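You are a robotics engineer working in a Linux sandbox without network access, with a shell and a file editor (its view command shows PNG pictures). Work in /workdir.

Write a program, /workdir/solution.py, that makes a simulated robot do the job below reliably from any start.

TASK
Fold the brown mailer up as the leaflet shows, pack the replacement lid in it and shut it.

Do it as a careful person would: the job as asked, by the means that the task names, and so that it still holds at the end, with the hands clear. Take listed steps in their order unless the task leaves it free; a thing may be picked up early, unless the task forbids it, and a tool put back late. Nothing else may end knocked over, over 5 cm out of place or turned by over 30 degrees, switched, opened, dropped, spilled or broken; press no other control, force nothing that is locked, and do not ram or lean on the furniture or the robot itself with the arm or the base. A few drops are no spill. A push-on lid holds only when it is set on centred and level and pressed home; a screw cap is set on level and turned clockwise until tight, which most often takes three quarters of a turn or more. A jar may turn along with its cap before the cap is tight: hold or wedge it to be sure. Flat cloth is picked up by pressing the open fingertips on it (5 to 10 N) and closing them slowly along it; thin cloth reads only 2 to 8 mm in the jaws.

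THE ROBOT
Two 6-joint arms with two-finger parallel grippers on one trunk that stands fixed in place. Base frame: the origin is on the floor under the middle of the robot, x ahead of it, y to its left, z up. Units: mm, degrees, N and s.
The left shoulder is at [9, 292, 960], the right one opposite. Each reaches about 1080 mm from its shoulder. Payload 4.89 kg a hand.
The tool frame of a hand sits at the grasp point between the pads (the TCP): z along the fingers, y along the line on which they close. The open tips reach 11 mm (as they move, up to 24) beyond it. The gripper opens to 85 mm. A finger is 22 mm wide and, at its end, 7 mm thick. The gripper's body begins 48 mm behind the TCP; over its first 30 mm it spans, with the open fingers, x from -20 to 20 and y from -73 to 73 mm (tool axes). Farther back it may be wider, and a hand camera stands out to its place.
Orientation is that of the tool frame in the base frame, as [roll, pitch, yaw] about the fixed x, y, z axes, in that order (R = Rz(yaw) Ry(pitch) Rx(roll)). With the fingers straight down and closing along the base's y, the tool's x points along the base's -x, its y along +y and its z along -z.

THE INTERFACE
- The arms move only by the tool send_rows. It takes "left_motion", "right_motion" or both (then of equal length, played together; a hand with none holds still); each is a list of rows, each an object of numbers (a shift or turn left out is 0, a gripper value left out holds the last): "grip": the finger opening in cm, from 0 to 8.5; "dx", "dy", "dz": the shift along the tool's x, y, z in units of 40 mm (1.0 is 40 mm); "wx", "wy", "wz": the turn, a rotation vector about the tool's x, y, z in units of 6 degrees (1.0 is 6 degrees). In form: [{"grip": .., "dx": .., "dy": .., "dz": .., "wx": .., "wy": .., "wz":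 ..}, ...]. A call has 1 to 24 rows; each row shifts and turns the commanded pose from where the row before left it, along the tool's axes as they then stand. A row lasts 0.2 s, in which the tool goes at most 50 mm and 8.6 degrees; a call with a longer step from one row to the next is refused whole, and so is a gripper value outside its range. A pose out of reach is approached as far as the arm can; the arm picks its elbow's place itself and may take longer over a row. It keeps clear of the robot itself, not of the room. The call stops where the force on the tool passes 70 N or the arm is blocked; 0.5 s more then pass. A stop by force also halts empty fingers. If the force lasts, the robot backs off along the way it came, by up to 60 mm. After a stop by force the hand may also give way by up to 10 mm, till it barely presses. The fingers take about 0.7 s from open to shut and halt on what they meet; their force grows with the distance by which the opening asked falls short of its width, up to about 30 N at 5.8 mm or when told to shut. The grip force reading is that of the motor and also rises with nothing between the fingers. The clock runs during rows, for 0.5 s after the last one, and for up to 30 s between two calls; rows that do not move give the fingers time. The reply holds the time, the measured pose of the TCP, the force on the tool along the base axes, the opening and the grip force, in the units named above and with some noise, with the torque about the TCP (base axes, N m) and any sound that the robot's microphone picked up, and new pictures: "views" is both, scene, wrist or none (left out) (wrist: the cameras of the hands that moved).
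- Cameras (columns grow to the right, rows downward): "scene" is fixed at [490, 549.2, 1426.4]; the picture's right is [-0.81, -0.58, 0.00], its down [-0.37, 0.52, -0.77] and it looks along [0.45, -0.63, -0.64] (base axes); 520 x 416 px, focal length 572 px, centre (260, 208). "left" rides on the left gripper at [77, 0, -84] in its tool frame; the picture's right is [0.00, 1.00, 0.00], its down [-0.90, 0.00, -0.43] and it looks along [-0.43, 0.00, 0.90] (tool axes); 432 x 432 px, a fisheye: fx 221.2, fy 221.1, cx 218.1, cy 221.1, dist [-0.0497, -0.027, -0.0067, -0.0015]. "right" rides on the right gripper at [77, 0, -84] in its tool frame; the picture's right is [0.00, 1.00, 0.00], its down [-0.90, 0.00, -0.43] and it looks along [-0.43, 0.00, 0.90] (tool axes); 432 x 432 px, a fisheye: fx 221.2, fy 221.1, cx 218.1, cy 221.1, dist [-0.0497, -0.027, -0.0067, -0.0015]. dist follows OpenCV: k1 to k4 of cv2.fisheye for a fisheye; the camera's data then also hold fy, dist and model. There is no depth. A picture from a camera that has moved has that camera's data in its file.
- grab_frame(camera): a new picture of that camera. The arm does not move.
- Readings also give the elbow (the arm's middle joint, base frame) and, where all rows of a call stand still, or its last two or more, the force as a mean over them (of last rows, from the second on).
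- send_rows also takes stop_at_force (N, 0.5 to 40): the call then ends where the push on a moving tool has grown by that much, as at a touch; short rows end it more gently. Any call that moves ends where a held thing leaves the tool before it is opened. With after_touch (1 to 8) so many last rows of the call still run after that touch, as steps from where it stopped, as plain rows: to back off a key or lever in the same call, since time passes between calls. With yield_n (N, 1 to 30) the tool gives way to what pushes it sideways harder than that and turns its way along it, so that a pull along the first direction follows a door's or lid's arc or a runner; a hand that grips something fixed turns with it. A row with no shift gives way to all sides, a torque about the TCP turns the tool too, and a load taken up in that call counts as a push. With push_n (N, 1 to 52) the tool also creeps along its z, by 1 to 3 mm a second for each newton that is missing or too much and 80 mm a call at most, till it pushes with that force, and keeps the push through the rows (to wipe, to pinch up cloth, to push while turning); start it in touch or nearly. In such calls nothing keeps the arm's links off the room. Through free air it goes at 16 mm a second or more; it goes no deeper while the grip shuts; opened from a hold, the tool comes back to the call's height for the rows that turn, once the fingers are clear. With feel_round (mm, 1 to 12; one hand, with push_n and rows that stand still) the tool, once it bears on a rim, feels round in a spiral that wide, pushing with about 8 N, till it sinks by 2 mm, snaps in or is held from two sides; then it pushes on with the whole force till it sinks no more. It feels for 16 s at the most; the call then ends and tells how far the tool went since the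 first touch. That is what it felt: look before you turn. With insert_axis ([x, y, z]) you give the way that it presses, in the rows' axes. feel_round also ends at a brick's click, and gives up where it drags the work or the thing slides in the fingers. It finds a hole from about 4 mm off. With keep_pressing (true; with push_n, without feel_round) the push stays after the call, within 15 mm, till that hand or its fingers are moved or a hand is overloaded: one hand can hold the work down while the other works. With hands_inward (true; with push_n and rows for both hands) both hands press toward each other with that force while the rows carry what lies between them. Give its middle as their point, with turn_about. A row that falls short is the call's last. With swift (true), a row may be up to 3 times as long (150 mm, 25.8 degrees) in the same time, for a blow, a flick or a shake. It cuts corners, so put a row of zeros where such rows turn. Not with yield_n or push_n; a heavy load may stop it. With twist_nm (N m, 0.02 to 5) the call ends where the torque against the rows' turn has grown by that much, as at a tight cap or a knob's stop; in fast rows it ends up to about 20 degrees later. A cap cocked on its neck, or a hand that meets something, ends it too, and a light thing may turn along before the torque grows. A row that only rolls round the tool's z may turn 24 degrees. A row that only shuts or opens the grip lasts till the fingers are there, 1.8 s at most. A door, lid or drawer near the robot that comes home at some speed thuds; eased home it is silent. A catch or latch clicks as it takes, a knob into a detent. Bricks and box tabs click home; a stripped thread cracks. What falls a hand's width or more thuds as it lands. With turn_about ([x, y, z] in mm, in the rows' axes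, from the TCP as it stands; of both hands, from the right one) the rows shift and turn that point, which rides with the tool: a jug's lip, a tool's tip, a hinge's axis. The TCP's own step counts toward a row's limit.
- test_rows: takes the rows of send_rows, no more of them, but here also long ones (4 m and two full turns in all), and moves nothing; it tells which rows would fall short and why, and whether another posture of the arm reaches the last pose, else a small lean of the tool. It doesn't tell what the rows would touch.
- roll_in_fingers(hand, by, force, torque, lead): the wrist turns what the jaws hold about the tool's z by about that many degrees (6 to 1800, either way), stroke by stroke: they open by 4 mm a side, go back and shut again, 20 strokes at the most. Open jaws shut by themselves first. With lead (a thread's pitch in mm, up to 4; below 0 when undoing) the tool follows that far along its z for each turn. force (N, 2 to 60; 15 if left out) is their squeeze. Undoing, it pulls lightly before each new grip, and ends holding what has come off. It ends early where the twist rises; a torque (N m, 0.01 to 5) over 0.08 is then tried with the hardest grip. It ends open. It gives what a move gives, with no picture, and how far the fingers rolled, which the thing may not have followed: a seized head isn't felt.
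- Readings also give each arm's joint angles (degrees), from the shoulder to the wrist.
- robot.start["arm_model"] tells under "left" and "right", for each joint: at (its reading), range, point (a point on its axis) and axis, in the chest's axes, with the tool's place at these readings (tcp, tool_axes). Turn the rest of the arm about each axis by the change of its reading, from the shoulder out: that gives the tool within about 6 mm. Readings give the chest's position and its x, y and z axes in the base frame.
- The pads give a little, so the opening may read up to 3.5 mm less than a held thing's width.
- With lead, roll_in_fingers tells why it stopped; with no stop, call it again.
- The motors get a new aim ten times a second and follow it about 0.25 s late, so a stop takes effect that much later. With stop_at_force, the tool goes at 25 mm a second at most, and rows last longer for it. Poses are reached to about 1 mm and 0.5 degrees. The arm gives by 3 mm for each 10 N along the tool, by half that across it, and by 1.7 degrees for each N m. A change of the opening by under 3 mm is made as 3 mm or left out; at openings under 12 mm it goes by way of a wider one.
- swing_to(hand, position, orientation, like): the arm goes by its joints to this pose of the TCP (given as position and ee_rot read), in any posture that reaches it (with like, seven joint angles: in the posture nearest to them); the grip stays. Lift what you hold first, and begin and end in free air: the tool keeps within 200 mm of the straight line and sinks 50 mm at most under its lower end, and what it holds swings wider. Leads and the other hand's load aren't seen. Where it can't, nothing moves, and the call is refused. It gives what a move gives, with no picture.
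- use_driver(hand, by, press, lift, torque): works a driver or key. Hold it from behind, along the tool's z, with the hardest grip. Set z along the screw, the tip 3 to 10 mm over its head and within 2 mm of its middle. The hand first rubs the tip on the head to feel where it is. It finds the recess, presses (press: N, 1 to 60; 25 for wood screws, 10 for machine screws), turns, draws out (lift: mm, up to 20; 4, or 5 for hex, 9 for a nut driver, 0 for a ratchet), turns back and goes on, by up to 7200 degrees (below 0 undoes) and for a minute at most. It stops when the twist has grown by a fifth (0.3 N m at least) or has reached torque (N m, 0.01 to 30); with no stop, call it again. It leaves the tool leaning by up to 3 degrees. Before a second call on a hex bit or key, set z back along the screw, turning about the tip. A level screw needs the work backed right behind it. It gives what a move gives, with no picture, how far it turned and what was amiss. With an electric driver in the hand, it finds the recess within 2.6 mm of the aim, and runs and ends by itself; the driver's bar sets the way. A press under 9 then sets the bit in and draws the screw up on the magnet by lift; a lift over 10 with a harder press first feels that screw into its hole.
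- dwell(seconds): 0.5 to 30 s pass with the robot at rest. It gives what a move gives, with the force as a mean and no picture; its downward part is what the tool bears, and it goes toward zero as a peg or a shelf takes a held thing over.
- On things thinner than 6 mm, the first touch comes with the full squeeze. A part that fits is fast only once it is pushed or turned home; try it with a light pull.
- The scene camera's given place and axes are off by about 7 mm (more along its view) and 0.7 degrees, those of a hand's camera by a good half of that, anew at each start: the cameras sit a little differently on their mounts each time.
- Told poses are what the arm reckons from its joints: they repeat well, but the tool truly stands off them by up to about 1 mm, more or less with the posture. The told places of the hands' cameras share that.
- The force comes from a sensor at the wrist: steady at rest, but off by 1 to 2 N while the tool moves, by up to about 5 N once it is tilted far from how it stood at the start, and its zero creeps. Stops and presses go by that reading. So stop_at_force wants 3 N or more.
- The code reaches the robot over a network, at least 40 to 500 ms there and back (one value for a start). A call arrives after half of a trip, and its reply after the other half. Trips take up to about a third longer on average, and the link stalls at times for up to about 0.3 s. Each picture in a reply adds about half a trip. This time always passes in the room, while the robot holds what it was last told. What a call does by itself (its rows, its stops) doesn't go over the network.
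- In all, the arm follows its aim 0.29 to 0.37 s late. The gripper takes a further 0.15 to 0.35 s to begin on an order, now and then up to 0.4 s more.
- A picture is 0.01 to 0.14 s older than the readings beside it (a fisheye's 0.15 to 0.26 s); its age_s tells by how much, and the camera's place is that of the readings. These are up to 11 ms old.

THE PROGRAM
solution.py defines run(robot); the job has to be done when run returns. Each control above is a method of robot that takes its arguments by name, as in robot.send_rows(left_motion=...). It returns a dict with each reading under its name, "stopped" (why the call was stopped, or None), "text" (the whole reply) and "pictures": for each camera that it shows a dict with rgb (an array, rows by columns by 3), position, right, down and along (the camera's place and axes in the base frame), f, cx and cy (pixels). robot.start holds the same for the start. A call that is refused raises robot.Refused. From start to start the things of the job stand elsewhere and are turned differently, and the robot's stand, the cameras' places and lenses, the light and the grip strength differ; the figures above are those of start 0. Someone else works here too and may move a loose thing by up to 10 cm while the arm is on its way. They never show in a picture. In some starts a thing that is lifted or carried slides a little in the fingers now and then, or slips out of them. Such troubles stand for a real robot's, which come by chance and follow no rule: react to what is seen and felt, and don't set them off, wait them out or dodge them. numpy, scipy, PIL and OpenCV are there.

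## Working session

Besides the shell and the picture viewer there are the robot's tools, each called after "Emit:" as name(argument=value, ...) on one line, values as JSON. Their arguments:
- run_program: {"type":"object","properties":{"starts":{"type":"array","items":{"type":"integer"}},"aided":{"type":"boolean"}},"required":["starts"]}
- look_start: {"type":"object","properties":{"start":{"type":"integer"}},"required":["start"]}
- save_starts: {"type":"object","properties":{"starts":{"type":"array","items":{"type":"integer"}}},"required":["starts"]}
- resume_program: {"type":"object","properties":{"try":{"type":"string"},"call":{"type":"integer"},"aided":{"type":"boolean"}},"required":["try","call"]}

Start 0 reads:
time: 0.0
left_position: [614.8, 53.0, 1001.5]
left_ee_rot: [-180.0, 0.0, -179.9]
left_ft_force: [0.0, 0.0, 0.0]
left_ft_torque: [0.0, 0.0, 0.0]
left_gripper_width: 85.1
left_gripper_force: 0.0
left_joint angles: [21.9, 24.1, 0.0, 81.4, 105.5, 90.0, 21.9]
left_elbow: [217.9, 349.0, 1348.0]
right_position: [424.9, -366.5, 1065.8]
right_ee_rot: [-179.9, 0.0, 180.0]
right_ft_force: [0.0, 0.0, 0.0]
right_ft_torque: [0.0, 0.0, 0.0]
right_gripper_width: 85.1
right_gripper_force: 0.1
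right_joint angles: [-12.9, -20.0, 0.0, 117.5, 97.6, 90.1, -12.9]
right_elbow: [-79.9, -381.0, 1359.0]
chest position: [-0.1, 0.0, 960.0]
chest axes: [[1.0, 0.0, 0.0], [0.0, 1.0, 0.0], [0.0, 0.0, 1.0]]
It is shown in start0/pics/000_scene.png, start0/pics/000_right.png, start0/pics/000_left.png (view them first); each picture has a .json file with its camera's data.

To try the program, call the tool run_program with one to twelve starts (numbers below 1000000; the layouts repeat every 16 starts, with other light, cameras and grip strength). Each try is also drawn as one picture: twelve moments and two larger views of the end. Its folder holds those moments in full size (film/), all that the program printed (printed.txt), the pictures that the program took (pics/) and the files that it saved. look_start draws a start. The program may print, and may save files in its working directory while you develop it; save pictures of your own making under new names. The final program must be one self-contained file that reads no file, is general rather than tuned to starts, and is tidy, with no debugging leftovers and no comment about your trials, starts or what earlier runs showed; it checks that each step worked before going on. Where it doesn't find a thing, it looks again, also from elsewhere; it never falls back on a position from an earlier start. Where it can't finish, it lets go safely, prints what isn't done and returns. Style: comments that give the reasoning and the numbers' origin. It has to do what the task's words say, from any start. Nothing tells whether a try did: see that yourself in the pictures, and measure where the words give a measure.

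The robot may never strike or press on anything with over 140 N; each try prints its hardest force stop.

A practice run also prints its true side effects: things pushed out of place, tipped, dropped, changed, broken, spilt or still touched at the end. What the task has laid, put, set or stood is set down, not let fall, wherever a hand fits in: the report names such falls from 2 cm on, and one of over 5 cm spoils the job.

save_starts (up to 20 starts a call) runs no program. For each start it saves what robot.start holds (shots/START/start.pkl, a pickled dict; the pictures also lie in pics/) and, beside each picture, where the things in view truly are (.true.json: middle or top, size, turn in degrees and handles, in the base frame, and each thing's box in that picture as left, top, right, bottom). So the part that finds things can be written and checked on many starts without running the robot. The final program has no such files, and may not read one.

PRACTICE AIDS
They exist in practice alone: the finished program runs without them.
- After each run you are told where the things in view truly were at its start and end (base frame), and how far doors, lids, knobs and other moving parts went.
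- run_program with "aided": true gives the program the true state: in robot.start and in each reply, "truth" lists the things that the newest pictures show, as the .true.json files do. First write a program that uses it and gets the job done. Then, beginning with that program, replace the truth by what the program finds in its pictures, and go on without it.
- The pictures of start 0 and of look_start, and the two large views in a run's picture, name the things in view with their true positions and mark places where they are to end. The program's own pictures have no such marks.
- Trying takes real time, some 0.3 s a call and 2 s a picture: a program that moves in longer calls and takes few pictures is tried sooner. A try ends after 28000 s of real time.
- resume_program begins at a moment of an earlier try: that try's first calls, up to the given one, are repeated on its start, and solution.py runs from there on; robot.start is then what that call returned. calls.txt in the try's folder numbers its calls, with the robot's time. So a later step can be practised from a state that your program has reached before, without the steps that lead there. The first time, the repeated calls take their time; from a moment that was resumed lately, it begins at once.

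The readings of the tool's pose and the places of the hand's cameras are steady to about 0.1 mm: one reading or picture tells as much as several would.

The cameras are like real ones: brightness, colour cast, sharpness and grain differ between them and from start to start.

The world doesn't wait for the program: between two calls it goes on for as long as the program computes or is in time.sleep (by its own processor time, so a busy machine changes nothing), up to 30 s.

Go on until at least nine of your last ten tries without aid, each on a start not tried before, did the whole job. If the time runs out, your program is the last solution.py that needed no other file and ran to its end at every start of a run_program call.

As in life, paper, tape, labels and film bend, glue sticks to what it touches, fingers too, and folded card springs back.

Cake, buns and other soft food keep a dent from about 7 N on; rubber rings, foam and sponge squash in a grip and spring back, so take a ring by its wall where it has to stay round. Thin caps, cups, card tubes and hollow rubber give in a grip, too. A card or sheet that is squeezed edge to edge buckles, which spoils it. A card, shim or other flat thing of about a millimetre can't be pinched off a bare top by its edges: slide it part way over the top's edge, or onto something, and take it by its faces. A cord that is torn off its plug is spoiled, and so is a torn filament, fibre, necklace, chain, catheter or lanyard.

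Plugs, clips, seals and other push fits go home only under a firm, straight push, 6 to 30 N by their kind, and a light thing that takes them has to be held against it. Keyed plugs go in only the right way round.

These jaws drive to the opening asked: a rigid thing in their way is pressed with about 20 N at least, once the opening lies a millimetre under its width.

```bash
cd /workdir; ls -laR . | head -50; cat start0/pics/*.json; nproc; free -g; python3 -c "import cv2, scipy, numpy; print(cv2.__version__, scipy.__version__, numpy.__version__)"
```

```text
.:
total 16
drwxr-xr-x  4 agent agent 4096 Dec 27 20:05 .
drwxr-xr-x 22 root  root  4096 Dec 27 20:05 ..
drwxr-xr-x  2 agent agent 4096 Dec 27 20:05 pics
drwxr-xr-x  3 agent agent 4096 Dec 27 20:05 start0

./pics:
total 8
drwxr-xr-x 2 agent agent 4096 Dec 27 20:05 .
drwxr-xr-x 4 agent agent 4096 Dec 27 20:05 ..

./start0:
total 12
drwxr-xr-x 3 agent agent 4096 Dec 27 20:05 .
drwxr-xr-x 4 agent agent 4096 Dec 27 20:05 ..
drwxr-xr-x 2 agent agent 4096 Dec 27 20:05 pics

./start0/pics:
total 800
drwxr-xr-x 2 agent agent   4096 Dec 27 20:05 .
drwxr-xr-x 3 agent agent   4096 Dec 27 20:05 ..
-rw-r--r-- 1 agent agent    268 Jan  1  1970 000_left.json
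-rw-r--r-- 1 agent agent 238598 Jan  1  1970 000_left.png
-rw-r--r-- 1 agent agent    274 Jan  1  1970 000_right.json
-rw-r--r-- 1 agent agent 241628 Jan  1  1970 000_right.png
-rw-r--r-- 1 agent agent    196 Jan  1  1970 000_scene.json
-rw-r--r-- 1 agent agent 313310 Jan  1  1970 000_scene.png
{"position": [537.4, 55.2, 1086.1], "right": [-0.0008, 1.0, 0.0013], "down": [0.9024, 0.0002, 0.431], "along": [0.431, 0.0015, -0.9024], "f": 221.2, "cx": 218.1, "cy": 221.1, "fy": 221.1, "dist": [-0.0497, -0.027, -0.0067, -0.0015], "model": "fisheye", "age_s": 0.205}{"position": [346.6, -366.2, 1151.3], "right": [0.0011, 1.0, -0.0003], "down": [0.9025, -0.0009, 0.4308], "along": [0.4308, -0.0008, -0.9025], "f": 221.2, "cx": 218.1, "cy": 221.1, "fy": 221.1, "dist": [-0.0497, -0.027, -0.0067, -0.0015], "model": "fisheye", "age_s": 0.224}{"position": [490.0, 549.2, 1426.4], "right": [-0.8138, -0.5812, 0.0], "down": [-0.3721, 0.521, -0.7682], "along": [0.4465, -0.6251, -0.6402], "f": 571.5, "cx": 260.0, "cy": 208.0, "age_s": 0.069}2
               total        used        free      shared  buff/cache   available
Mem:               3           0           3           0           0           3
Swap:              0           0           0
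4.12.0 1.16.1 2.3.5
```

View /workdir/start0/pics/000_scene.png

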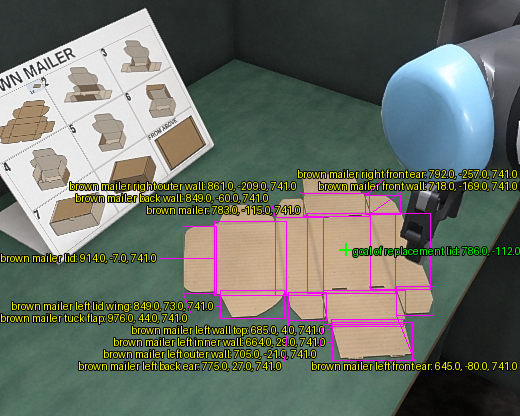

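View /workdir/start0/pics/000_right.png

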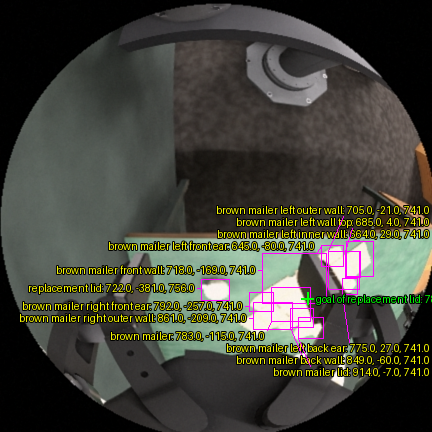

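View /workdir/start0/pics/000_left.png

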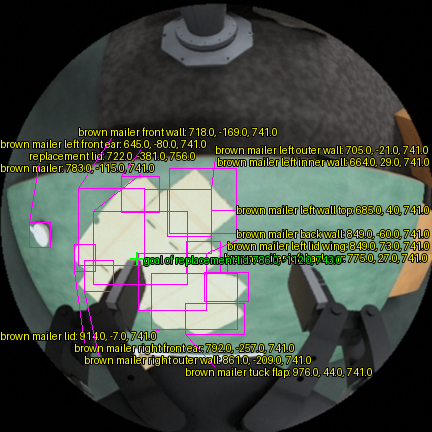

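Emit:
save_starts(starts=[0,1,2,3,4,5,6,7,8,9,10,11,12,13,14,15])

```text
shots/0: start.pkl, pics/000_scene.true.json, pics/000_right.true.json, pics/000_left.true.json
shots/1: start.pkl, pics/000_scene.true.json, pics/000_right.true.json, pics/000_left.true.json
shots/2: start.pkl, pics/000_scene.true.json, pics/000_right.true.json, pics/000_left.true.json
shots/3: start.pkl, pics/000_scene.true.json, pics/000_right.true.json, pics/000_left.true.json
shots/4: start.pkl, pics/000_scene.true.json, pics/000_right.true.json, pics/000_left.true.json
shots/5: start.pkl, pics/000_scene.true.json, pics/000_right.true.json, pics/000_left.true.json
shots/6: start.pkl, pics/000_scene.true.json, pics/000_right.true.json, pics/000_left.true.json
shots/7: start.pkl, pics/000_scene.true.json, pics/000_right.true.json, pics/000_left.true.json
shots/8: start.pkl, pics/000_scene.true.json, pics/000_right.true.json, pics/000_left.true.json
shots/9: start.pkl, pics/000_scene.true.json, pics/000_right.true.json, pics/000_left.true.json
shots/10: start.pkl, pics/000_scene.true.json, pics/000_right.true.json, pics/000_left.true.json
shots/11: start.pkl, pics/000_scene.true.json, pics/000_right.true.json, pics/000_left.true.json
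shots/12: start.pkl, pics/000_scene.true.json, pics/000_right.true.json, pics/000_left.true.json
shots/13: start.pkl, pics/000_scene.true.json, pics/000_right.true.json, pics/000_left.true.json
shots/14: start.pkl, pics/000_scene.true.json, pics/000_right.true.json, pics/000_left.true.json
shots/15: start.pkl, pics/000_scene.true.json, pics/000_right.true.json, pics/000_left.true.json
```

```bash
cd /workdir; ls shots/0 shots/0/pics; cat shots/0/pics/000_scene.true.json; echo; cat shots/0/pics/000_left.true.json; echo; python3 -c "
import pickle
d=pickle.load(open('shots/0/start.pkl','rb'))
for k,v in d.items():
    if k=='pictures':
        for c,p in v.items(): print(c,{a:(b if a!='rgb' else b.shape) for a,b in p.items()})
    else: print(k,':',v)
"
```

```text
shots/0:
pics
start.pkl

shots/0/pics:
000_left.json
000_left.png
000_left.true.json
000_right.json
000_right.png
000_right.true.json
000_scene.json
000_scene.png
000_scene.true.json
{"time_s": 0.0, "things": [{"name": "brown mailer", "centre": [783.0, -115.0, 741.0], "size": [186.0, 113.0, 3.0], "yaw": -50.0, "tilt": 0, "foot_top_z": [740.0, 743.0], "box": [307, 213, 395, 293]}, {"name": "replacement lid", "centre": [722.0, -381.0, 756.0], "size": [73.0, 59.0, 32.0], "yaw": 53.0, "tilt": 0, "foot_top_z": [740.0, 772.0]}, {"name": "brown mailer inside", "top": [786.0, -112.0, 743.0], "size": [142.0, 86.0], "yaw": -50.0}, {"name": "brown mailer left inner wall", "centre": [664.0, 29.0, 741.0], "handles": [[651.0, 45.0, 741.0]], "moves": "turns", "axis": [0.77, 0.64, 0.0], "pivot": [683.0, 7.0, 741.0], "now": 0.0, "shut_open": [90.0, 0.0], "box": [332, 322, 412, 360]}, {"name": "brown mailer left wall top", "centre": [685.0, 4.0, 741.0], "moves": "turns", "axis": [0.77, 0.64, 0.0], "pivot": [687.0, 2.0, 741.0],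 "now": 0.0, "shut_open": [90.0, 0.0], "box": [331, 319, 403, 326]}, {"name": "brown mailer left outer wall", "centre": [705.0, -21.0, 741.0], "moves": "turns", "axis": [0.77, 0.64, 0.0], "pivot": [724.0, -43.0, 741.0], "now": -0.0, "shut_open": [90.0, 0.0], "box": [323, 290, 405, 324]}, {"name": "brown mailer left front ear", "centre": [645.0, -80.0, 741.0], "handles": [[636.0, -63.0, 741.0]], "moves": "turns", "axis": [0.77, 0.64, 0.0], "pivot": [660.0, -101.0, 741.0], "now": -0.0, "shut_open": [90.0, 0.0], "box": [396, 286, 433, 315]}, {"name": "brown mailer left back ear", "centre": [775.0, 27.0, 741.0], "handles": [[760.0, 40.0, 741.0]], "moves": "turns", "axis": [0.77, 0.64, 0.0], "pivot": [793.0, 9.0, 741.0], "now": 0.0, "shut_open": [90.0, 0.0], "box": [288, 292, 326, 320]}, {"name": "brown mailer left lid wing", "centre": [849.0, 73.0, 741.0], "handles": [[845.0, 96.0, 741.0]], "moves": "turns", "axis": [0.77, 0.64, 0.0], "pivot": [860.0, 55.0, 741.0], "now": 0.0, "shut_open": [90.0, 0.0], "box": [220, 290, 284, 318]}, {"name": "brown mailer front wall", "centre": [718.0, -169.0, 741.0], "moves": "turns", "axis": [-0.64, 0.77, 0.0], "pivot": [740.0, -151.0, 741.0], "now": 0.0, "shut_open": [90.0, 0.0], "box": [370, 213, 430, 289]}, {"name": "brown mailer back wall", "centre": [849.0, -60.0, 741.0], "moves": "turns", "axis": [0.64, -0.77, 0.0], "pivot": [827.0, -79.0, 741.0], "now": -0.0, "shut_open": [90.0, 0.0], "box": [275, 217, 323, 295]}, {"name": "brown mailer lid", "centre": [914.0, -7.0, 741.0], "moves": "turns", "axis": [0.64, -0.77, 0.0], "pivot": [872.0, -42.0, 741.0], "now": -0.0, "shut_open": [90.0, 0.0], "box": [214, 221, 286, 295]}, {"name": "brown mailer right front ear", "centre": [792.0, -257.0, 741.0], "handles": [[807.0, -270.0, 741.0]], "moves":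 "turns", "axis": [-0.77, -0.64, 0.0], "pivot": [774.0, -239.0, 741.0], "now": -0.0, "shut_open": [90.0, 0.0], "box": [365, 195, 400, 214]}, {"name": "brown mailer right outer wall", "centre": [861.0, -209.0, 741.0], "moves": "turns", "axis": [-0.77, -0.64, 0.0], "pivot": [843.0, -187.0, 741.0], "now": -0.0, "shut_open": [90.0, 0.0], "box": [303, 193, 369, 216]}, {"name": "brown mailer tuck flap", "centre": [976.0, 44.0, 741.0], "handles": [[989.0, 55.0, 741.0]], "moves": "turns", "axis": [0.64, -0.77, 0.0], "pivot": [956.0, 28.0, 741.0], "now": -0.0, "shut_open": [90.0, 0.0], "box": [183, 226, 216, 293]}]}
{"time_s": 0.0, "things": [{"name": "brown mailer", "centre": [783.0, -115.0, 741.0], "size": [186.0, 113.0, 3.0], "yaw": -50.0, "tilt": 0, "foot_top_z": [740.0, 743.0], "box": [93, 211, 187, 284]}, {"name": "replacement lid", "centre": [722.0, -381.0, 756.0], "size": [73.0, 59.0, 32.0], "yaw": 53.0, "tilt": 0, "foot_top_z": [740.0, 772.0], "box": [29, 222, 50, 247]}, {"name": "brown mailer inside", "top": [786.0, -112.0, 743.0], "size": [142.0, 86.0], "yaw": -50.0}, {"name": "brown mailer left inner wall", "centre": [664.0, 29.0, 741.0], "handles": [[651.0, 45.0, 741.0]], "moves": "turns", "axis": [0.77, 0.64, 0.0], "pivot": [683.0, 7.0, 741.0], "now": 0.0, "shut_open": [90.0, 0.0], "box": [169, 168, 236, 233]}, {"name": "brown mailer left wall top", "centre": [685.0, 4.0, 741.0], "moves": "turns", "axis": [0.77, 0.64, 0.0], "pivot": [687.0, 2.0, 741.0], "now": 0.0, "shut_open": [90.0, 0.0], "box": [167, 189, 211, 236]}, {"name": "brown mailer left outer wall", "centre": [705.0, -21.0, 741.0], "moves": "turns", "axis": [0.77, 0.64, 0.0], "pivot": [724.0, -43.0, 741.0], "now": -0.0, "shut_open": [90.0, 0.0], "box": [144, 189, 211, 253]}, {"name": "brown mailer left front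 ear", "centre": [645.0, -80.0, 741.0], "handles": [[636.0, -63.0, 741.0]], "moves": "turns", "axis": [0.77, 0.64, 0.0], "pivot": [660.0, -101.0, 741.0], "now": -0.0, "shut_open": [90.0, 0.0], "box": [121, 176, 159, 212]}, {"name": "brown mailer left back ear", "centre": [775.0, 27.0, 741.0], "handles": [[760.0, 40.0, 741.0]], "moves": "turns", "axis": [0.77, 0.64, 0.0], "pivot": [793.0, 9.0, 741.0], "now": 0.0, "shut_open": [90.0, 0.0], "box": [186, 241, 220, 273]}, {"name": "brown mailer left lid wing", "centre": [849.0, 73.0, 741.0], "handles": [[845.0, 96.0, 741.0]], "moves": "turns", "axis": [0.77, 0.64, 0.0], "pivot": [860.0, 55.0, 741.0], "now": 0.0, "shut_open": [90.0, 0.0], "box": [204, 272, 248, 301]}, {"name": "brown mailer front wall", "centre": [718.0, -169.0, 741.0], "moves": "turns", "axis": [-0.64, 0.77, 0.0], "pivot": [740.0, -151.0, 741.0], "now": 0.0, "shut_open": [90.0, 0.0], "box": [78, 188, 144, 265]}, {"name": "brown mailer back wall", "centre": [849.0, -60.0, 741.0], "moves": "turns", "axis": [0.64, -0.77, 0.0], "pivot": [827.0, -79.0, 741.0], "now": -0.0, "shut_open": [90.0, 0.0], "box": [138, 253, 206, 310]}, {"name": "brown mailer lid", "centre": [914.0, -7.0, 741.0], "moves": "turns", "axis": [0.64, -0.77, 0.0], "pivot": [872.0, -42.0, 741.0], "now": -0.0, "shut_open": [90.0, 0.0], "box": [151, 273, 237, 329]}, {"name": "brown mailer right front ear", "centre": [792.0, -257.0, 741.0], "handles": [[807.0, -270.0, 741.0]], "moves": "turns", "axis": [-0.77, -0.64, 0.0], "pivot": [774.0, -239.0, 741.0], "now": -0.0, "shut_open": [90.0, 0.0], "box": [74, 244, 95, 271]}, {"name": "brown mailer right outer wall", "centre": [861.0, -209.0, 741.0], "moves": "turns", "axis": [-0.77, -0.64, 0.0], "pivot": [843.0, -187.0, 741.0], "now": -0.0, "shut_open":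 [90.0, 0.0], "box": [84, 260, 113, 291]}, {"name": "brown mailer tuck flap", "centre": [976.0, 44.0, 741.0], "handles": [[989.0, 55.0, 741.0]], "moves": "turns", "axis": [0.64, -0.77, 0.0], "pivot": [956.0, 28.0, 741.0], "now": -0.0, "shut_open": [90.0, 0.0], "box": [185, 303, 244, 334]}]}
stopped : None
text : time: 0.0
left_position: [614.8, 53.0, 1001.5]
left_ee_rot: [-180.0, 0.0, -179.9]
left_ft_force: [0.0, 0.0, 0.0]
left_ft_torque: [0.0, 0.0, 0.0]
left_gripper_width: 85.1
left_gripper_force: 0.0
left_joint angles: [21.9, 24.1, 0.0, 81.4, 105.5, 90.0, 21.9]
left_elbow: [217.9, 349.0, 1348.0]
right_position: [424.9, -366.5, 1065.8]
right_ee_rot: [-179.9, 0.0, 180.0]
right_ft_force: [0.0, 0.0, 0.0]
right_ft_torque: [0.0, 0.0, 0.0]
right_gripper_width: 85.1
right_gripper_force: 0.1
right_joint angles: [-12.9, -20.0, 0.0, 117.5, 97.6, 90.1, -12.9]
right_elbow: [-79.9, -381.0, 1359.0]
chest position: [-0.1, 0.0, 960.0]
chest axes: [[1.0, 0.0, 0.0], [0.0, 1.0, 0.0], [0.0, 0.0, 1.0]]
time : 0.0
left_position : [614.8, 53.0, 1001.5]
left_ee_rot : [-180.0, 0.0, -179.9]
left_ft_force : [0.0, 0.0, 0.0]
left_ft_torque : [0.0, 0.0, 0.0]
left_gripper_width : 85.1
left_gripper_force : 0.0
left_joint angles : [21.9, 24.1, 0.0, 81.4, 105.5, 90.0, 21.9]
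left_elbow : [217.9, 349.0, 1348.0]
right_position : [424.9, -366.5, 1065.8]
right_ee_rot : [-179.9, 0.0, 180.0]
right_ft_force : [0.0, 0.0, 0.0]
right_ft_torque : [0.0, 0.0, 0.0]
right_gripper_width : 85.1
right_gripper_force : 0.1
right_joint angles : [-12.9, -20.0, 0.0, 117.5, 97.6, 90.1, -12.9]
right_elbow : [-79.9, -381.0, 1359.0]
chest position : [-0.1, 0.0, 960.0]
chest axes : [[1.0, 0.0, 0.0], [0.0, 1.0, 0.0], [0.0, 0.0, 1.0]]
scene {'position': array([ 490. ,  549.2, 1426.4]), 'right': array([-0.8138, -0.5812,  0.    ]), 'down': array([-0.3721,  0.521 , -0.7682]), 'along': array([ 0.4465, -0.6251, -0.6402]), 'f': 571.5, 'cx': 260.0, 'cy': 208.0, 'age_s': 0.069, 'rgb': (416, 520, 3)}
right {'position': array([ 346.6, -366.2, 1151.3]), 'right': array([ 1.1e-03,  1.0e+00, -3.0e-04]), 'down': array([ 9.025e-01, -9.000e-04,  4.308e-01]), 'along': array([ 4.308e-01, -8.000e-04, -9.025e-01]), 'f': 221.2, 'cx': 218.1, 'cy': 221.1, 'fy': 221.1, 'dist': array([-0.0497, -0.027 , -0.0067, -0.0015]), 'model': 'fisheye', 'age_s': 0.224, 'rgb': (432, 432, 3)}
left {'position': array([ 537.4,   55.2, 1086.1]), 'right': array([-8.0e-04,  1.0e+00,  1.3e-03]), 'down': array([9.024e-01, 2.000e-04, 4.310e-01]), 'along': array([ 0.431 ,  0.0015, -0.9024]), 'f': 221.2, 'cx': 218.1, 'cy': 221.1, 'fy': 221.1, 'dist': array([-0.0497, -0.027 , -0.0067, -0.0015]), 'model': 'fisheye', 'age_s': 0.205, 'rgb': (432, 432, 3)}
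arm_model : {'left': {'at': [21.87, 24.1, 0.0, 81.36, 105.5, 90.01, 21.95], 'range': [[-170.0, 170.0], [-95.0, 112.0], [0.0, 0.0], [2.0, 164.0], [-66.0, 273.0], [-170.0, 170.0], [-175.0, 175.0]], 'point': [[60.0, 420.0, 0.0], [8.6, 291.9, 0.0], [8.6, 291.9, 0.0], [218.4, 348.9, 388.0], [569.1, 208.1, 283.5], [521.7, 90.3, 283.5], [614.6, 53.0, 183.6]], 'axis': [[0.0, 0.0, -1.0], [0.3725, 0.928, 0.0], [0.0, 0.0, 0.0], [0.3725, 0.928, 0.0], [-0.3725, -0.928, 0.0], [0.928, -0.3725, 0.0007], [-0.0007, 0.0001, 1.0]], 'slides': [False, False, False, False, False, False, False], 'tcp': [614.7, 53.0, 41.5], 'tool_axes': [[-1.0, -0.0013, -0.0007], [-0.0013, 1.0, -0.0001], [0.0007, -0.0001, -1.0]]}, 'right': {'at': [-12.91, -19.98, 0.0, 117.55, 97.63, 90.08, -12.89], 'range': [[-170.0, 170.0], [-95.0, 112.0], [0.0, 0.0], [2.0, 164.0], [-66.0, 273.0], [-170.0, 170.0], [-175.0, 175.0]], 'point': [[60.0, -420.0, 0.0], [90.8, -285.5, 0.0], [90.8, -285.5, 0.0], [-80.0, -380.7, 399.4], [298.8, -467.6, 347.8], [327.2, -343.8, 347.8], [424.7, -366.3, 247.9]], 'axis': [[0.0, 0.0, 1.0], [0.2234, 0.9747, 0.0], [0.0, 0.0, 0.0], [0.2234, 0.9747, 0.0], [-0.2234, -0.9747, 0.0], [-0.9747, 0.2234, -0.001], [0.0007, -0.0016, -1.0]], 'slides': [False, False, False, False, False, False, False], 'tcp': [424.8, -366.5, 105.9], 'tool_axes': [[-1.0, 0.0004, -0.0007], [0.0004, 1.0, -0.0016], [0.0007, -0.0016, -1.0]]}}
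```

```bash
cd /workdir; mkdir -p my; python3 -c "
import pickle, numpy as np
from PIL import Image
for half in range(2):
    W=Image.new('RGB',(520*4,416*2))
    for i in range(8):
        d=pickle.load(open(f'shots/{i+8*half}/start.pkl','rb'))
        W.paste(Image.fromarray(d['pictures']['scene']['rgb']),(520*(i%4),416*(i//4)))
    W.save(f'my/scenes{half}.png')
"
```

```text
(no output)
```

View /workdir/my/scenes0.png

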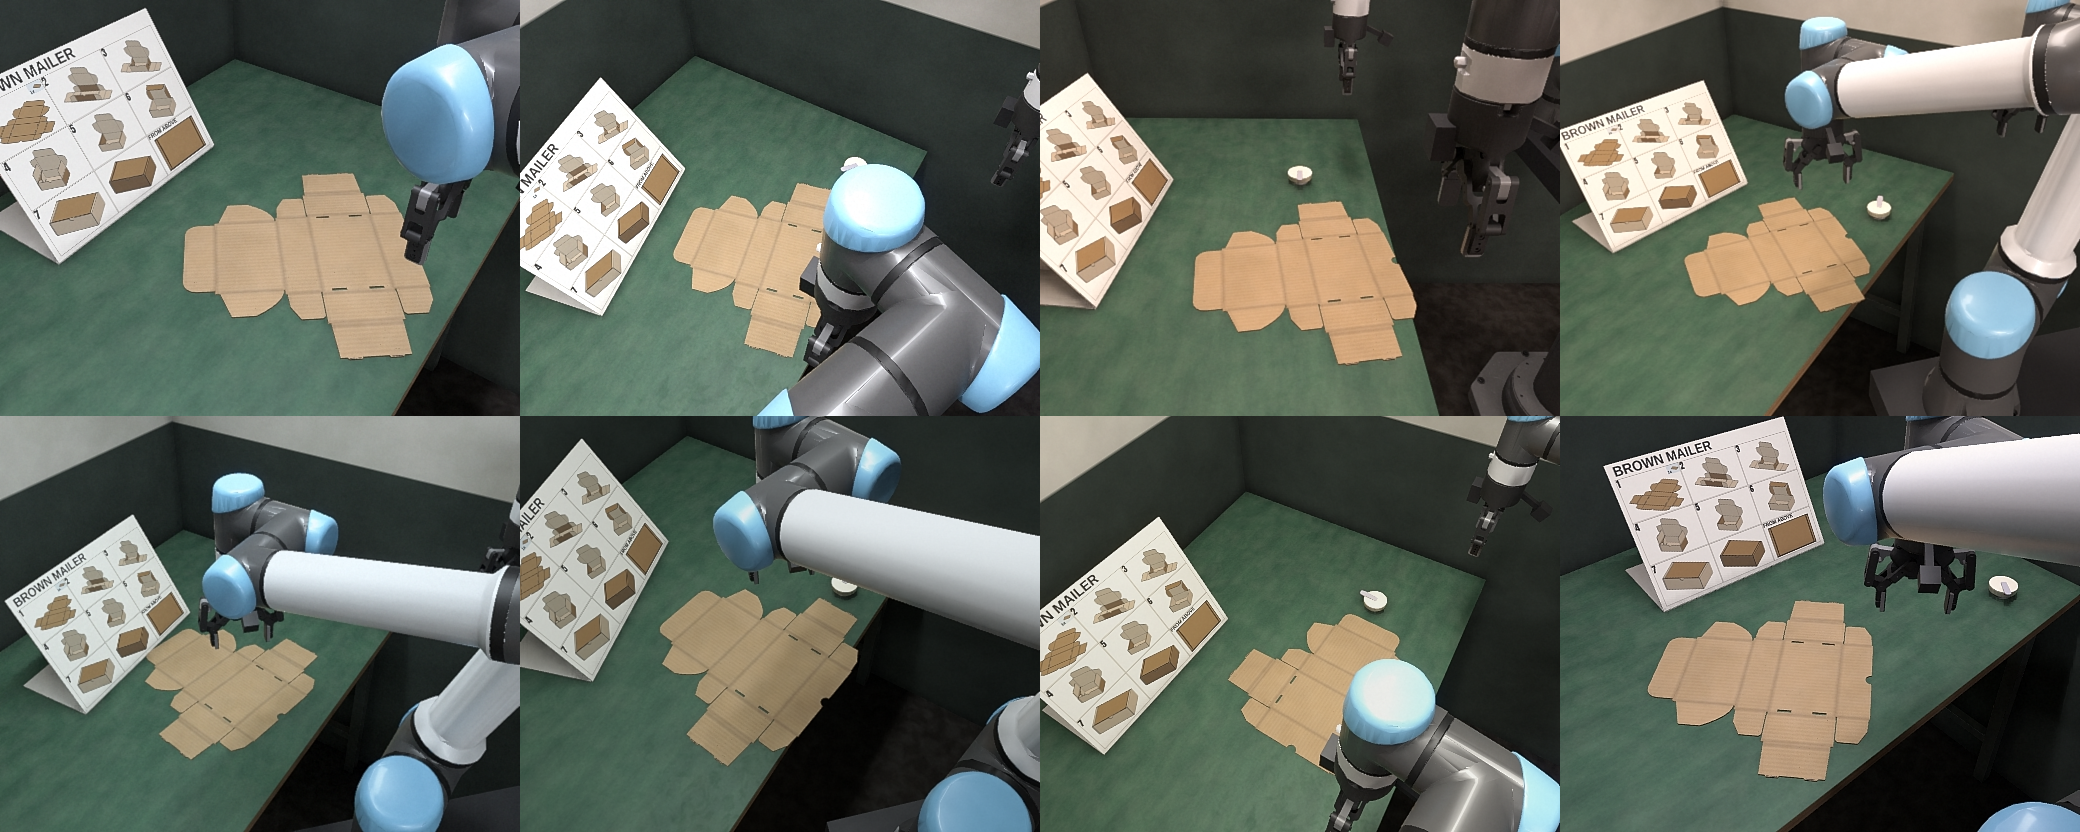

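View /workdir/my/scenes1.png

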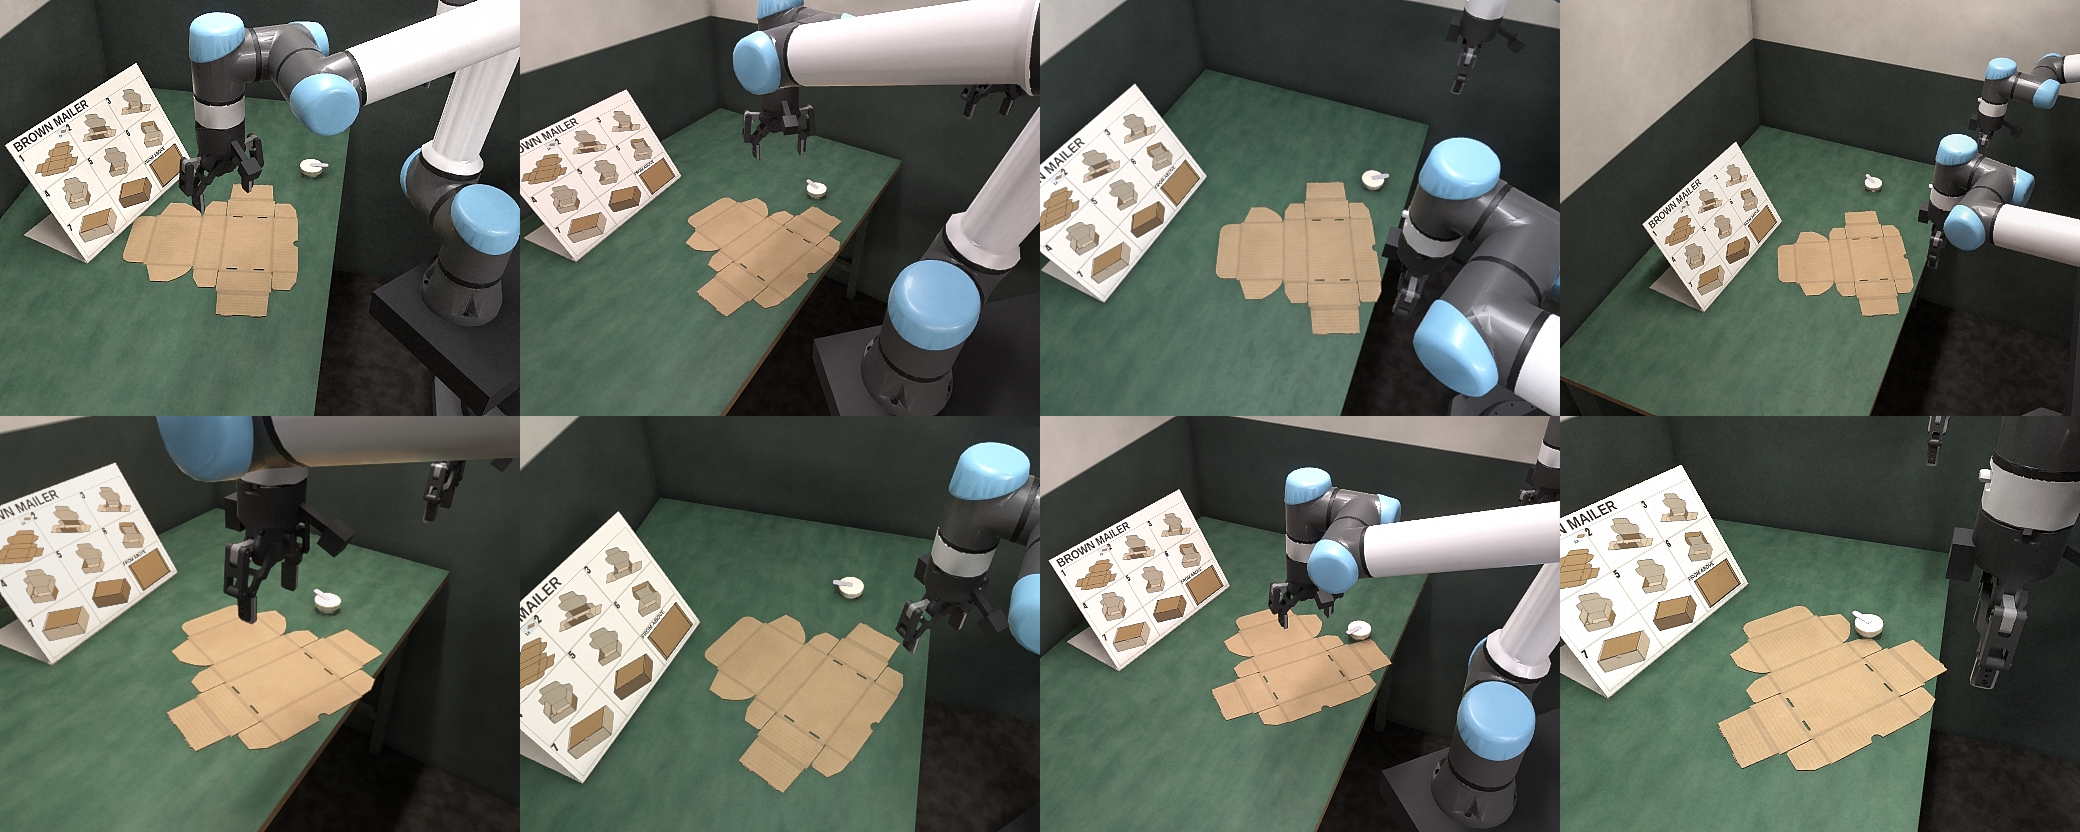

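```bash
cd /workdir; python3 -c "
import json, pickle, numpy as np
for i in range(16):
    T={}
    for c in ['scene','left','right']:
        for t in json.load(open(f'shots/{i}/pics/000_{c}.true.json'))['things']:
            T[t['name']]=t
    d=pickle.load(open(f'shots/{i}/start.pkl','rb'))
    m=T['brown mailer']; l=T.get('replacement lid')
    bw=T['brown mailer back wall']
    dd=np.array(bw['pivot'])-np.array(m['centre'])
    print(i,m['centre'],m['size'],m['yaw'],'back dir %.1f'%np.degrees(np.arctan2(dd[1],dd[0])),'| lid',l and (l['centre'],l['size'],l['yaw']), '| L',d['left_position'],d['left_ee_rot'][2],'R',d['right_position'], d['chest position'], [k for k in T if 'mailer' not in k])
    print('    scene',d['pictures']['scene']['position'],d['pictures']['scene']['f'], T['brown mailer inside'])
"
python3 -c "
import pickle, numpy as np
from PIL import Image
d=pickle.load(open('shots/7/start.pkl','rb'))
im=Image.fromarray(d['pictures']['scene']['rgb']).crop((30,0,280,200)).resize((1500,1200),Image.LANCZOS)
im.save('my/leaf.png')
"
```

```text
0 [783.0, -115.0, 741.0] [186.0, 113.0, 3.0] -50.0 back dir 39.3 | lid ([722.0, -381.0, 756.0], [73.0, 59.0, 32.0], 53.0) | L [614.8, 53.0, 1001.5] -179.9 R [424.9, -366.5, 1065.8] [-0.1, 0.0, 960.0] ['replacement lid']
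    scene [ 490.   549.2 1426.4] 571.5 {'name': 'brown mailer inside', 'top': [786.0, -112.0, 743.0], 'size': [142.0, 86.0], 'yaw': -50.0}
1 [730.0, -118.0, 741.0] [186.0, 113.0, 3.0] -74.0 back dir 16.5 | lid ([732.0, -416.0, 756.0], [73.0, 59.0, 32.0], -124.0) | L [554.3, 82.7, 1061.3] 180.0 R [436.0, -352.8, 1028.9] [-0.1, 0.1, 960.0] ['replacement lid']
    scene [ 510.5  280.9 1624.6] 431.6 {'name': 'brown mailer inside', 'top': [734.0, -117.0, 743.0], 'size': [142.0, 86.0], 'yaw': -74.0}
2 [704.0, 99.0, 741.0] [186.0, 113.0, 3.0] -82.0 back dir 8.1 | lid ([779.0, -208.0, 756.0], [73.0, 59.0, 32.0], -92.0) | L [607.8, 338.9, 1034.2] 179.9 R [675.5, -268.5, 974.1] [0.1, -0.1, 960.1] ['replacement lid']
    scene [ 797.1  740.7 1342.4] 445.1 {'name': 'brown mailer inside', 'top': [708.0, 100.0, 743.0], 'size': [142.0, 86.0], 'yaw': -82.0}
3 [598.0, 566.0, 741.0] [186.0, 113.0, 3.0] 8.0 back dir 98.1 | lid ([691.0, 350.0, 756.0], [73.0, 59.0, 32.0], 157.0) | L [453.2, 562.1, 1011.5] -180.0 R [555.3, 80.1, 1011.3] [0.1, -0.1, 960.0] ['replacement lid']
    scene [-453.8  797.3 1563.1] 571.5 {'name': 'brown mailer inside', 'top': [597.0, 570.0, 743.0], 'size': [142.0, 86.0], 'yaw': 8.0}
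4 [565.0, 548.0, 741.0] [186.0, 113.0, 3.0] -54.0 back dir 35.7 | lid None | L [407.6, 578.0, 1042.7] -180.0 R [474.3, 5.6, 1026.1] [0.1, 0.0, 960.0] []
    scene [-359.6  719.8 1697.9] 571.5 {'name': 'brown mailer inside', 'top': [568.0, 551.0, 743.0], 'size': [142.0, 86.0], 'yaw': -54.0}
5 [488.0, 555.0, 741.0] [186.0, 113.0, 3.0] -51.0 back dir 39.1 | lid ([680.0, 354.0, 756.0], [73.0, 59.0, 32.0], 130.0) | L [493.8, 546.2, 1022.5] -180.0 R [474.2, 11.2, 1034.5] [-0.3, -0.0, 960.1] ['replacement lid']
    scene [ -78.9  681.8 1617.9] 517.5 {'name': 'brown mailer inside', 'top': [491.0, 557.0, 743.0], 'size': [142.0, 86.0], 'yaw': -51.0}
6 [805.0, -13.0, 741.0] [186.0, 113.0, 3.0] 178.0 back dir -93.0 | lid ([827.0, -348.0, 756.0], [73.0, 59.0, 32.0], 179.0) | L [641.1, 202.6, 1004.5] -180.0 R [640.9, -404.3, 1011.0] [0.0, -0.3, 960.0] ['replacement lid']
    scene [ 618.2  400.9 1636.3] 444.7 {'name': 'brown mailer inside', 'top': [804.0, -17.0, 743.0], 'size': [142.0, 86.0], 'yaw': 178.0}
7 [534.0, 653.0, 741.0] [186.0, 113.0, 3.0] -2.0 back dir 88.0 | lid ([800.0, 258.0, 756.0], [73.0, 59.0, 32.0], 1.0) | L [457.8, 491.5, 975.4] 180.0 R [556.4, 66.2, 1044.8] [-0.0, 0.1, 960.1] ['replacement lid']
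    scene [-174.7  582.6 1462.9] 557.8 {'name': 'brown mailer inside', 'top': [534.0, 657.0, 743.0], 'size': [142.0, 86.0], 'yaw': -2.0}
8 [469.0, 646.0, 741.0] [186.0, 113.0, 3.0] -37.0 back dir 52.9 | lid ([594.0, 353.0, 756.0], [73.0, 59.0, 32.0], 47.0) | L [318.4, 790.5, 1046.4] 179.8 R [465.6, 88.1, 996.5] [0.1, 0.1, 960.1] ['replacement lid']
    scene [-333.5 1169.9 1648.3] 571.5 {'name': 'brown mailer inside', 'top': [471.0, 649.0, 743.0], 'size': [142.0, 86.0], 'yaw': -37.0}
9 [456.0, 560.0, 741.0] [186.0, 113.0, 3.0] -55.0 back dir 34.8 | lid ([681.0, 388.0, 756.0], [73.0, 59.0, 32.0], -156.0) | L [460.9, 553.2, 1035.9] -180.0 R [469.3, 64.8, 1072.0] [0.0, 0.0, 960.0] ['replacement lid']
    scene [-233.7  714.1 1448.8] 391.8 {'name': 'brown mailer inside', 'top': [459.0, 562.0, 743.0], 'size': [142.0, 86.0], 'yaw': -55.0}
10 [732.0, -92.0, 741.0] [186.0, 113.0, 3.0] -67.0 back dir 22.9 | lid ([686.0, -339.0, 756.0], [73.0, 59.0, 32.0], 31.0) | L [553.6, 86.6, 1007.7] 180.0 R [562.3, -424.9, 1066.7] [0.0, -0.2, 960.0] ['replacement lid']
    scene [ 612.8  446.9 1617.3] 415.5 {'name': 'brown mailer inside', 'top': [735.0, -91.0, 743.0], 'size': [142.0, 86.0], 'yaw': -67.0}Traceback (most recent call last):
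  File "<string>", line 10, in <module>
    bw=T['brown mailer back wall']
       ~^^^^^^^^^^^^^^^^^^^^^^^^^^
KeyError: 'brown mailer back wall'
```

View /workdir/my/leaf.png

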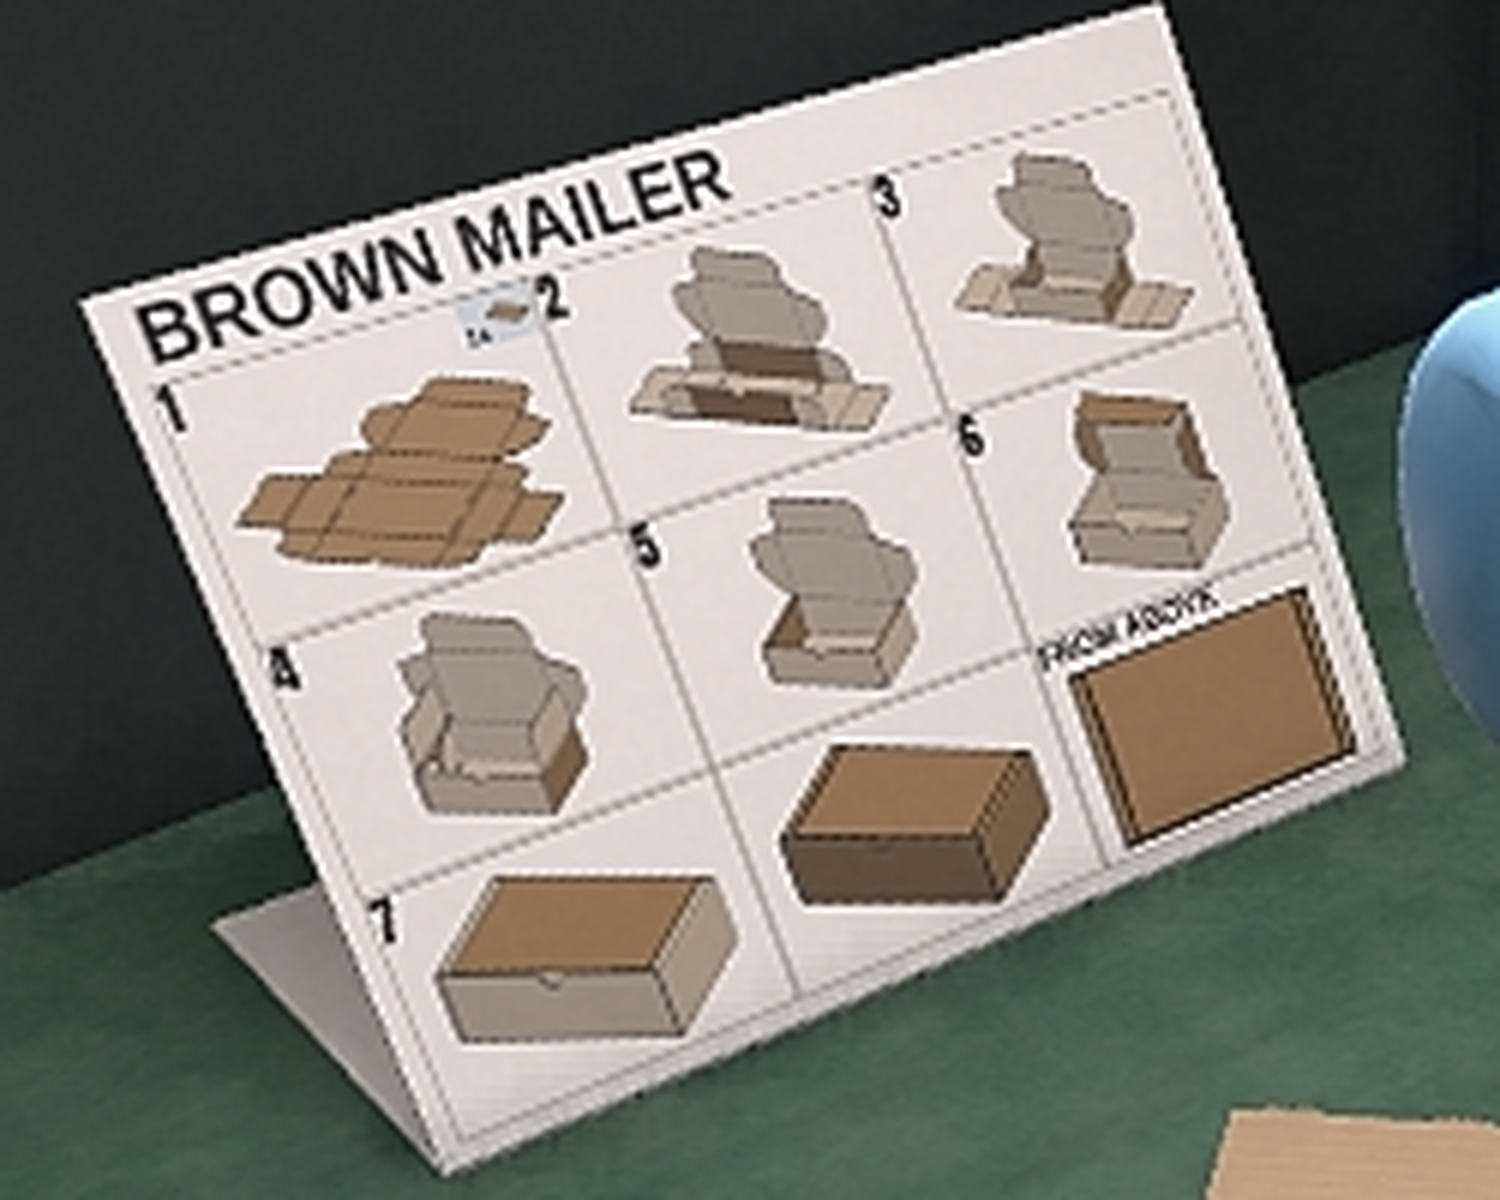

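```bash
cd /workdir; python3 -c "
import json, pickle, numpy as np
allT={}
for i in range(16):
    T={}
    for c in ['scene','left','right']:
        for t in json.load(open(f'shots/{i}/pics/000_{c}.true.json'))['things']:
            T[t['name']]=t
    d=pickle.load(open(f'shots/{i}/start.pkl','rb'))
    m=T['brown mailer']; l=T.get('replacement lid')
    if i>10: print(i,m['centre'],m['size'],m['yaw'],'| lid',l and (l['centre'],l['size'],l['yaw']), '| L',d['left_position'],'R',d['right_position'], d['pictures']['scene']['position'])
    y=np.radians(m['yaw']); R=np.array([[np.cos(y),-np.sin(y)],[np.sin(y),np.cos(y)]])
    for k,t in T.items():
        if 'pivot' in t:
            f=lambda p:(R.T@(np.array(p[:2])-m['centre'][:2]))
            allT.setdefault(k,[]).append(np.r_[f(t['centre']),f(t['pivot']),f(t['handles'][0]) if 'handles' in t else [0,0], R.T@t['axis'][:2], t['shut_open']])
np.set_printoptions(precision=1,suppress=True,linewidth=200)
for k,v in sorted(allT.items()):
    v=np.array(v); print(f'{k:35s}',len(v),v.mean(0),v.std(0).max().round(1))
"
python3 -c "
import pickle, numpy as np
from PIL import Image
W=Image.new('RGB',(432*4,432*4))
for i in range(16):
    d=pickle.load(open(f'shots/{i}/start.pkl','rb'))
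    W.paste(Image.fromarray(d['pictures']['left']['rgb']),(432*(i%4),432*(i//4)))
W.save(f'my/lefts.png')
"
```

```text
11 [751.0, -46.0, 741.0] [186.0, 113.0, 3.0] -63.0 | lid ([854.0, -381.0, 756.0], [73.0, 59.0, 32.0], 141.0) | L [536.7, 164.5, 1054.4] R [515.2, -362.7, 986.0] [ 436.  1143.1 1985. ]
12 [721.0, 31.0, 741.0] [186.0, 113.0, 3.0] -110.0 | lid ([779.0, -241.0, 756.0], [73.0, 59.0, 32.0], 162.0) | L [657.2, 180.0, 1024.9] R [580.3, -254.0, 1019.1] [ 389.1  587.6 1329.8]
13 [536.0, 573.0, 741.0] [186.0, 113.0, 3.0] -68.0 | lid ([761.0, 360.0, 756.0], [73.0, 59.0, 32.0], -129.0) | L [407.9, 484.9, 1016.8] R [468.6, 73.1, 1027.4] [  87.6  940.3 1610.4]
14 [506.0, 572.0, 741.0] [186.0, 113.0, 3.0] -87.0 | lid ([593.0, 388.0, 756.0], [73.0, 59.0, 32.0], -73.0) | L [416.5, 605.6, 1002.3] R [474.5, 9.5, 1053.3] [-388.3  944.  1704. ]
15 [756.0, -9.0, 741.0] [186.0, 113.0, 3.0] -133.0 | lid ([749.0, -205.0, 756.0], [73.0, 59.0, 32.0], 152.0) | L [572.0, 158.6, 1052.0] R [675.5, -426.0, 1053.1] [ 637.7  556.9 1375.2]
brown mailer back wall              14 [ 0.  85.7  0.1 56.5  0.   0.   1.  -0.  90.   0. ] 0.5
brown mailer front wall             16 [ -0.1 -85.2  -0.1 -56.5   0.    0.   -1.    0.   90.    0. ] 0.4
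brown mailer left back ear          14 [-114.9   84.3  -89.8   86.2 -134.2   80.5    0.     1.    90.     0. ] 0.7
brown mailer left front ear         16 [-115.   -84.1  -90.   -86.1 -134.6  -80.     0.     1.    90.     0. ] 0.8
brown mailer left inner wall        13 [-186.8    0.2 -158.2    0.3 -207.6    0.3    0.     1.    90.     0. ] 0.7
brown mailer left lid wing          11 [-102.8  170.6  -81.7  168.1 -122.7  182.4    0.     1.    90.     0. ] 0.8
brown mailer left outer wall        16 [-122.5    0.1  -93.3    0.3    0.     0.     0.     1.    90.     0. ] 0.7
brown mailer left wall top          15 [-155.     0.1 -151.4    0.1    0.     0.     0.     1.    90.     0. ] 0.7
brown mailer lid                    10 [  0.4 169.5   0.1 114.7   0.    0.    1.   -0.   90.    0. ] 0.7
brown mailer right back ear         12 [114.6  83.9  89.8  86.2 134.3  80.2  -0.   -1.   90.    0. ] 0.6
brown mailer right front ear        15 [114.7 -84.3  89.7 -86.4 134.3 -80.5  -0.   -1.   90.    0. ] 0.5
brown mailer right inner wall       12 [186.6  -0.4 158.1  -0.3 207.4  -0.3  -0.   -1.   90.    0. ] 0.7
brown mailer right lid wing         4 [103.4 170.6  81.9 167.5 122.9 182.2  -0.   -1.   90.    0. ] 0.9
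brown mailer right outer wall       15 [122.4  -0.2  93.3  -0.2   0.    0.   -0.   -1.   90.    0. ] 0.6
brown mailer right wall top         12 [154.8  -0.2 151.4  -0.5   0.    0.   -0.   -1.   90.    0. ] 0.6
brown mailer tuck flap              4 [  0.6 250.    0.5 224.3   0.9 267.3   1.   -0.   90.    0. ] 1.3
```

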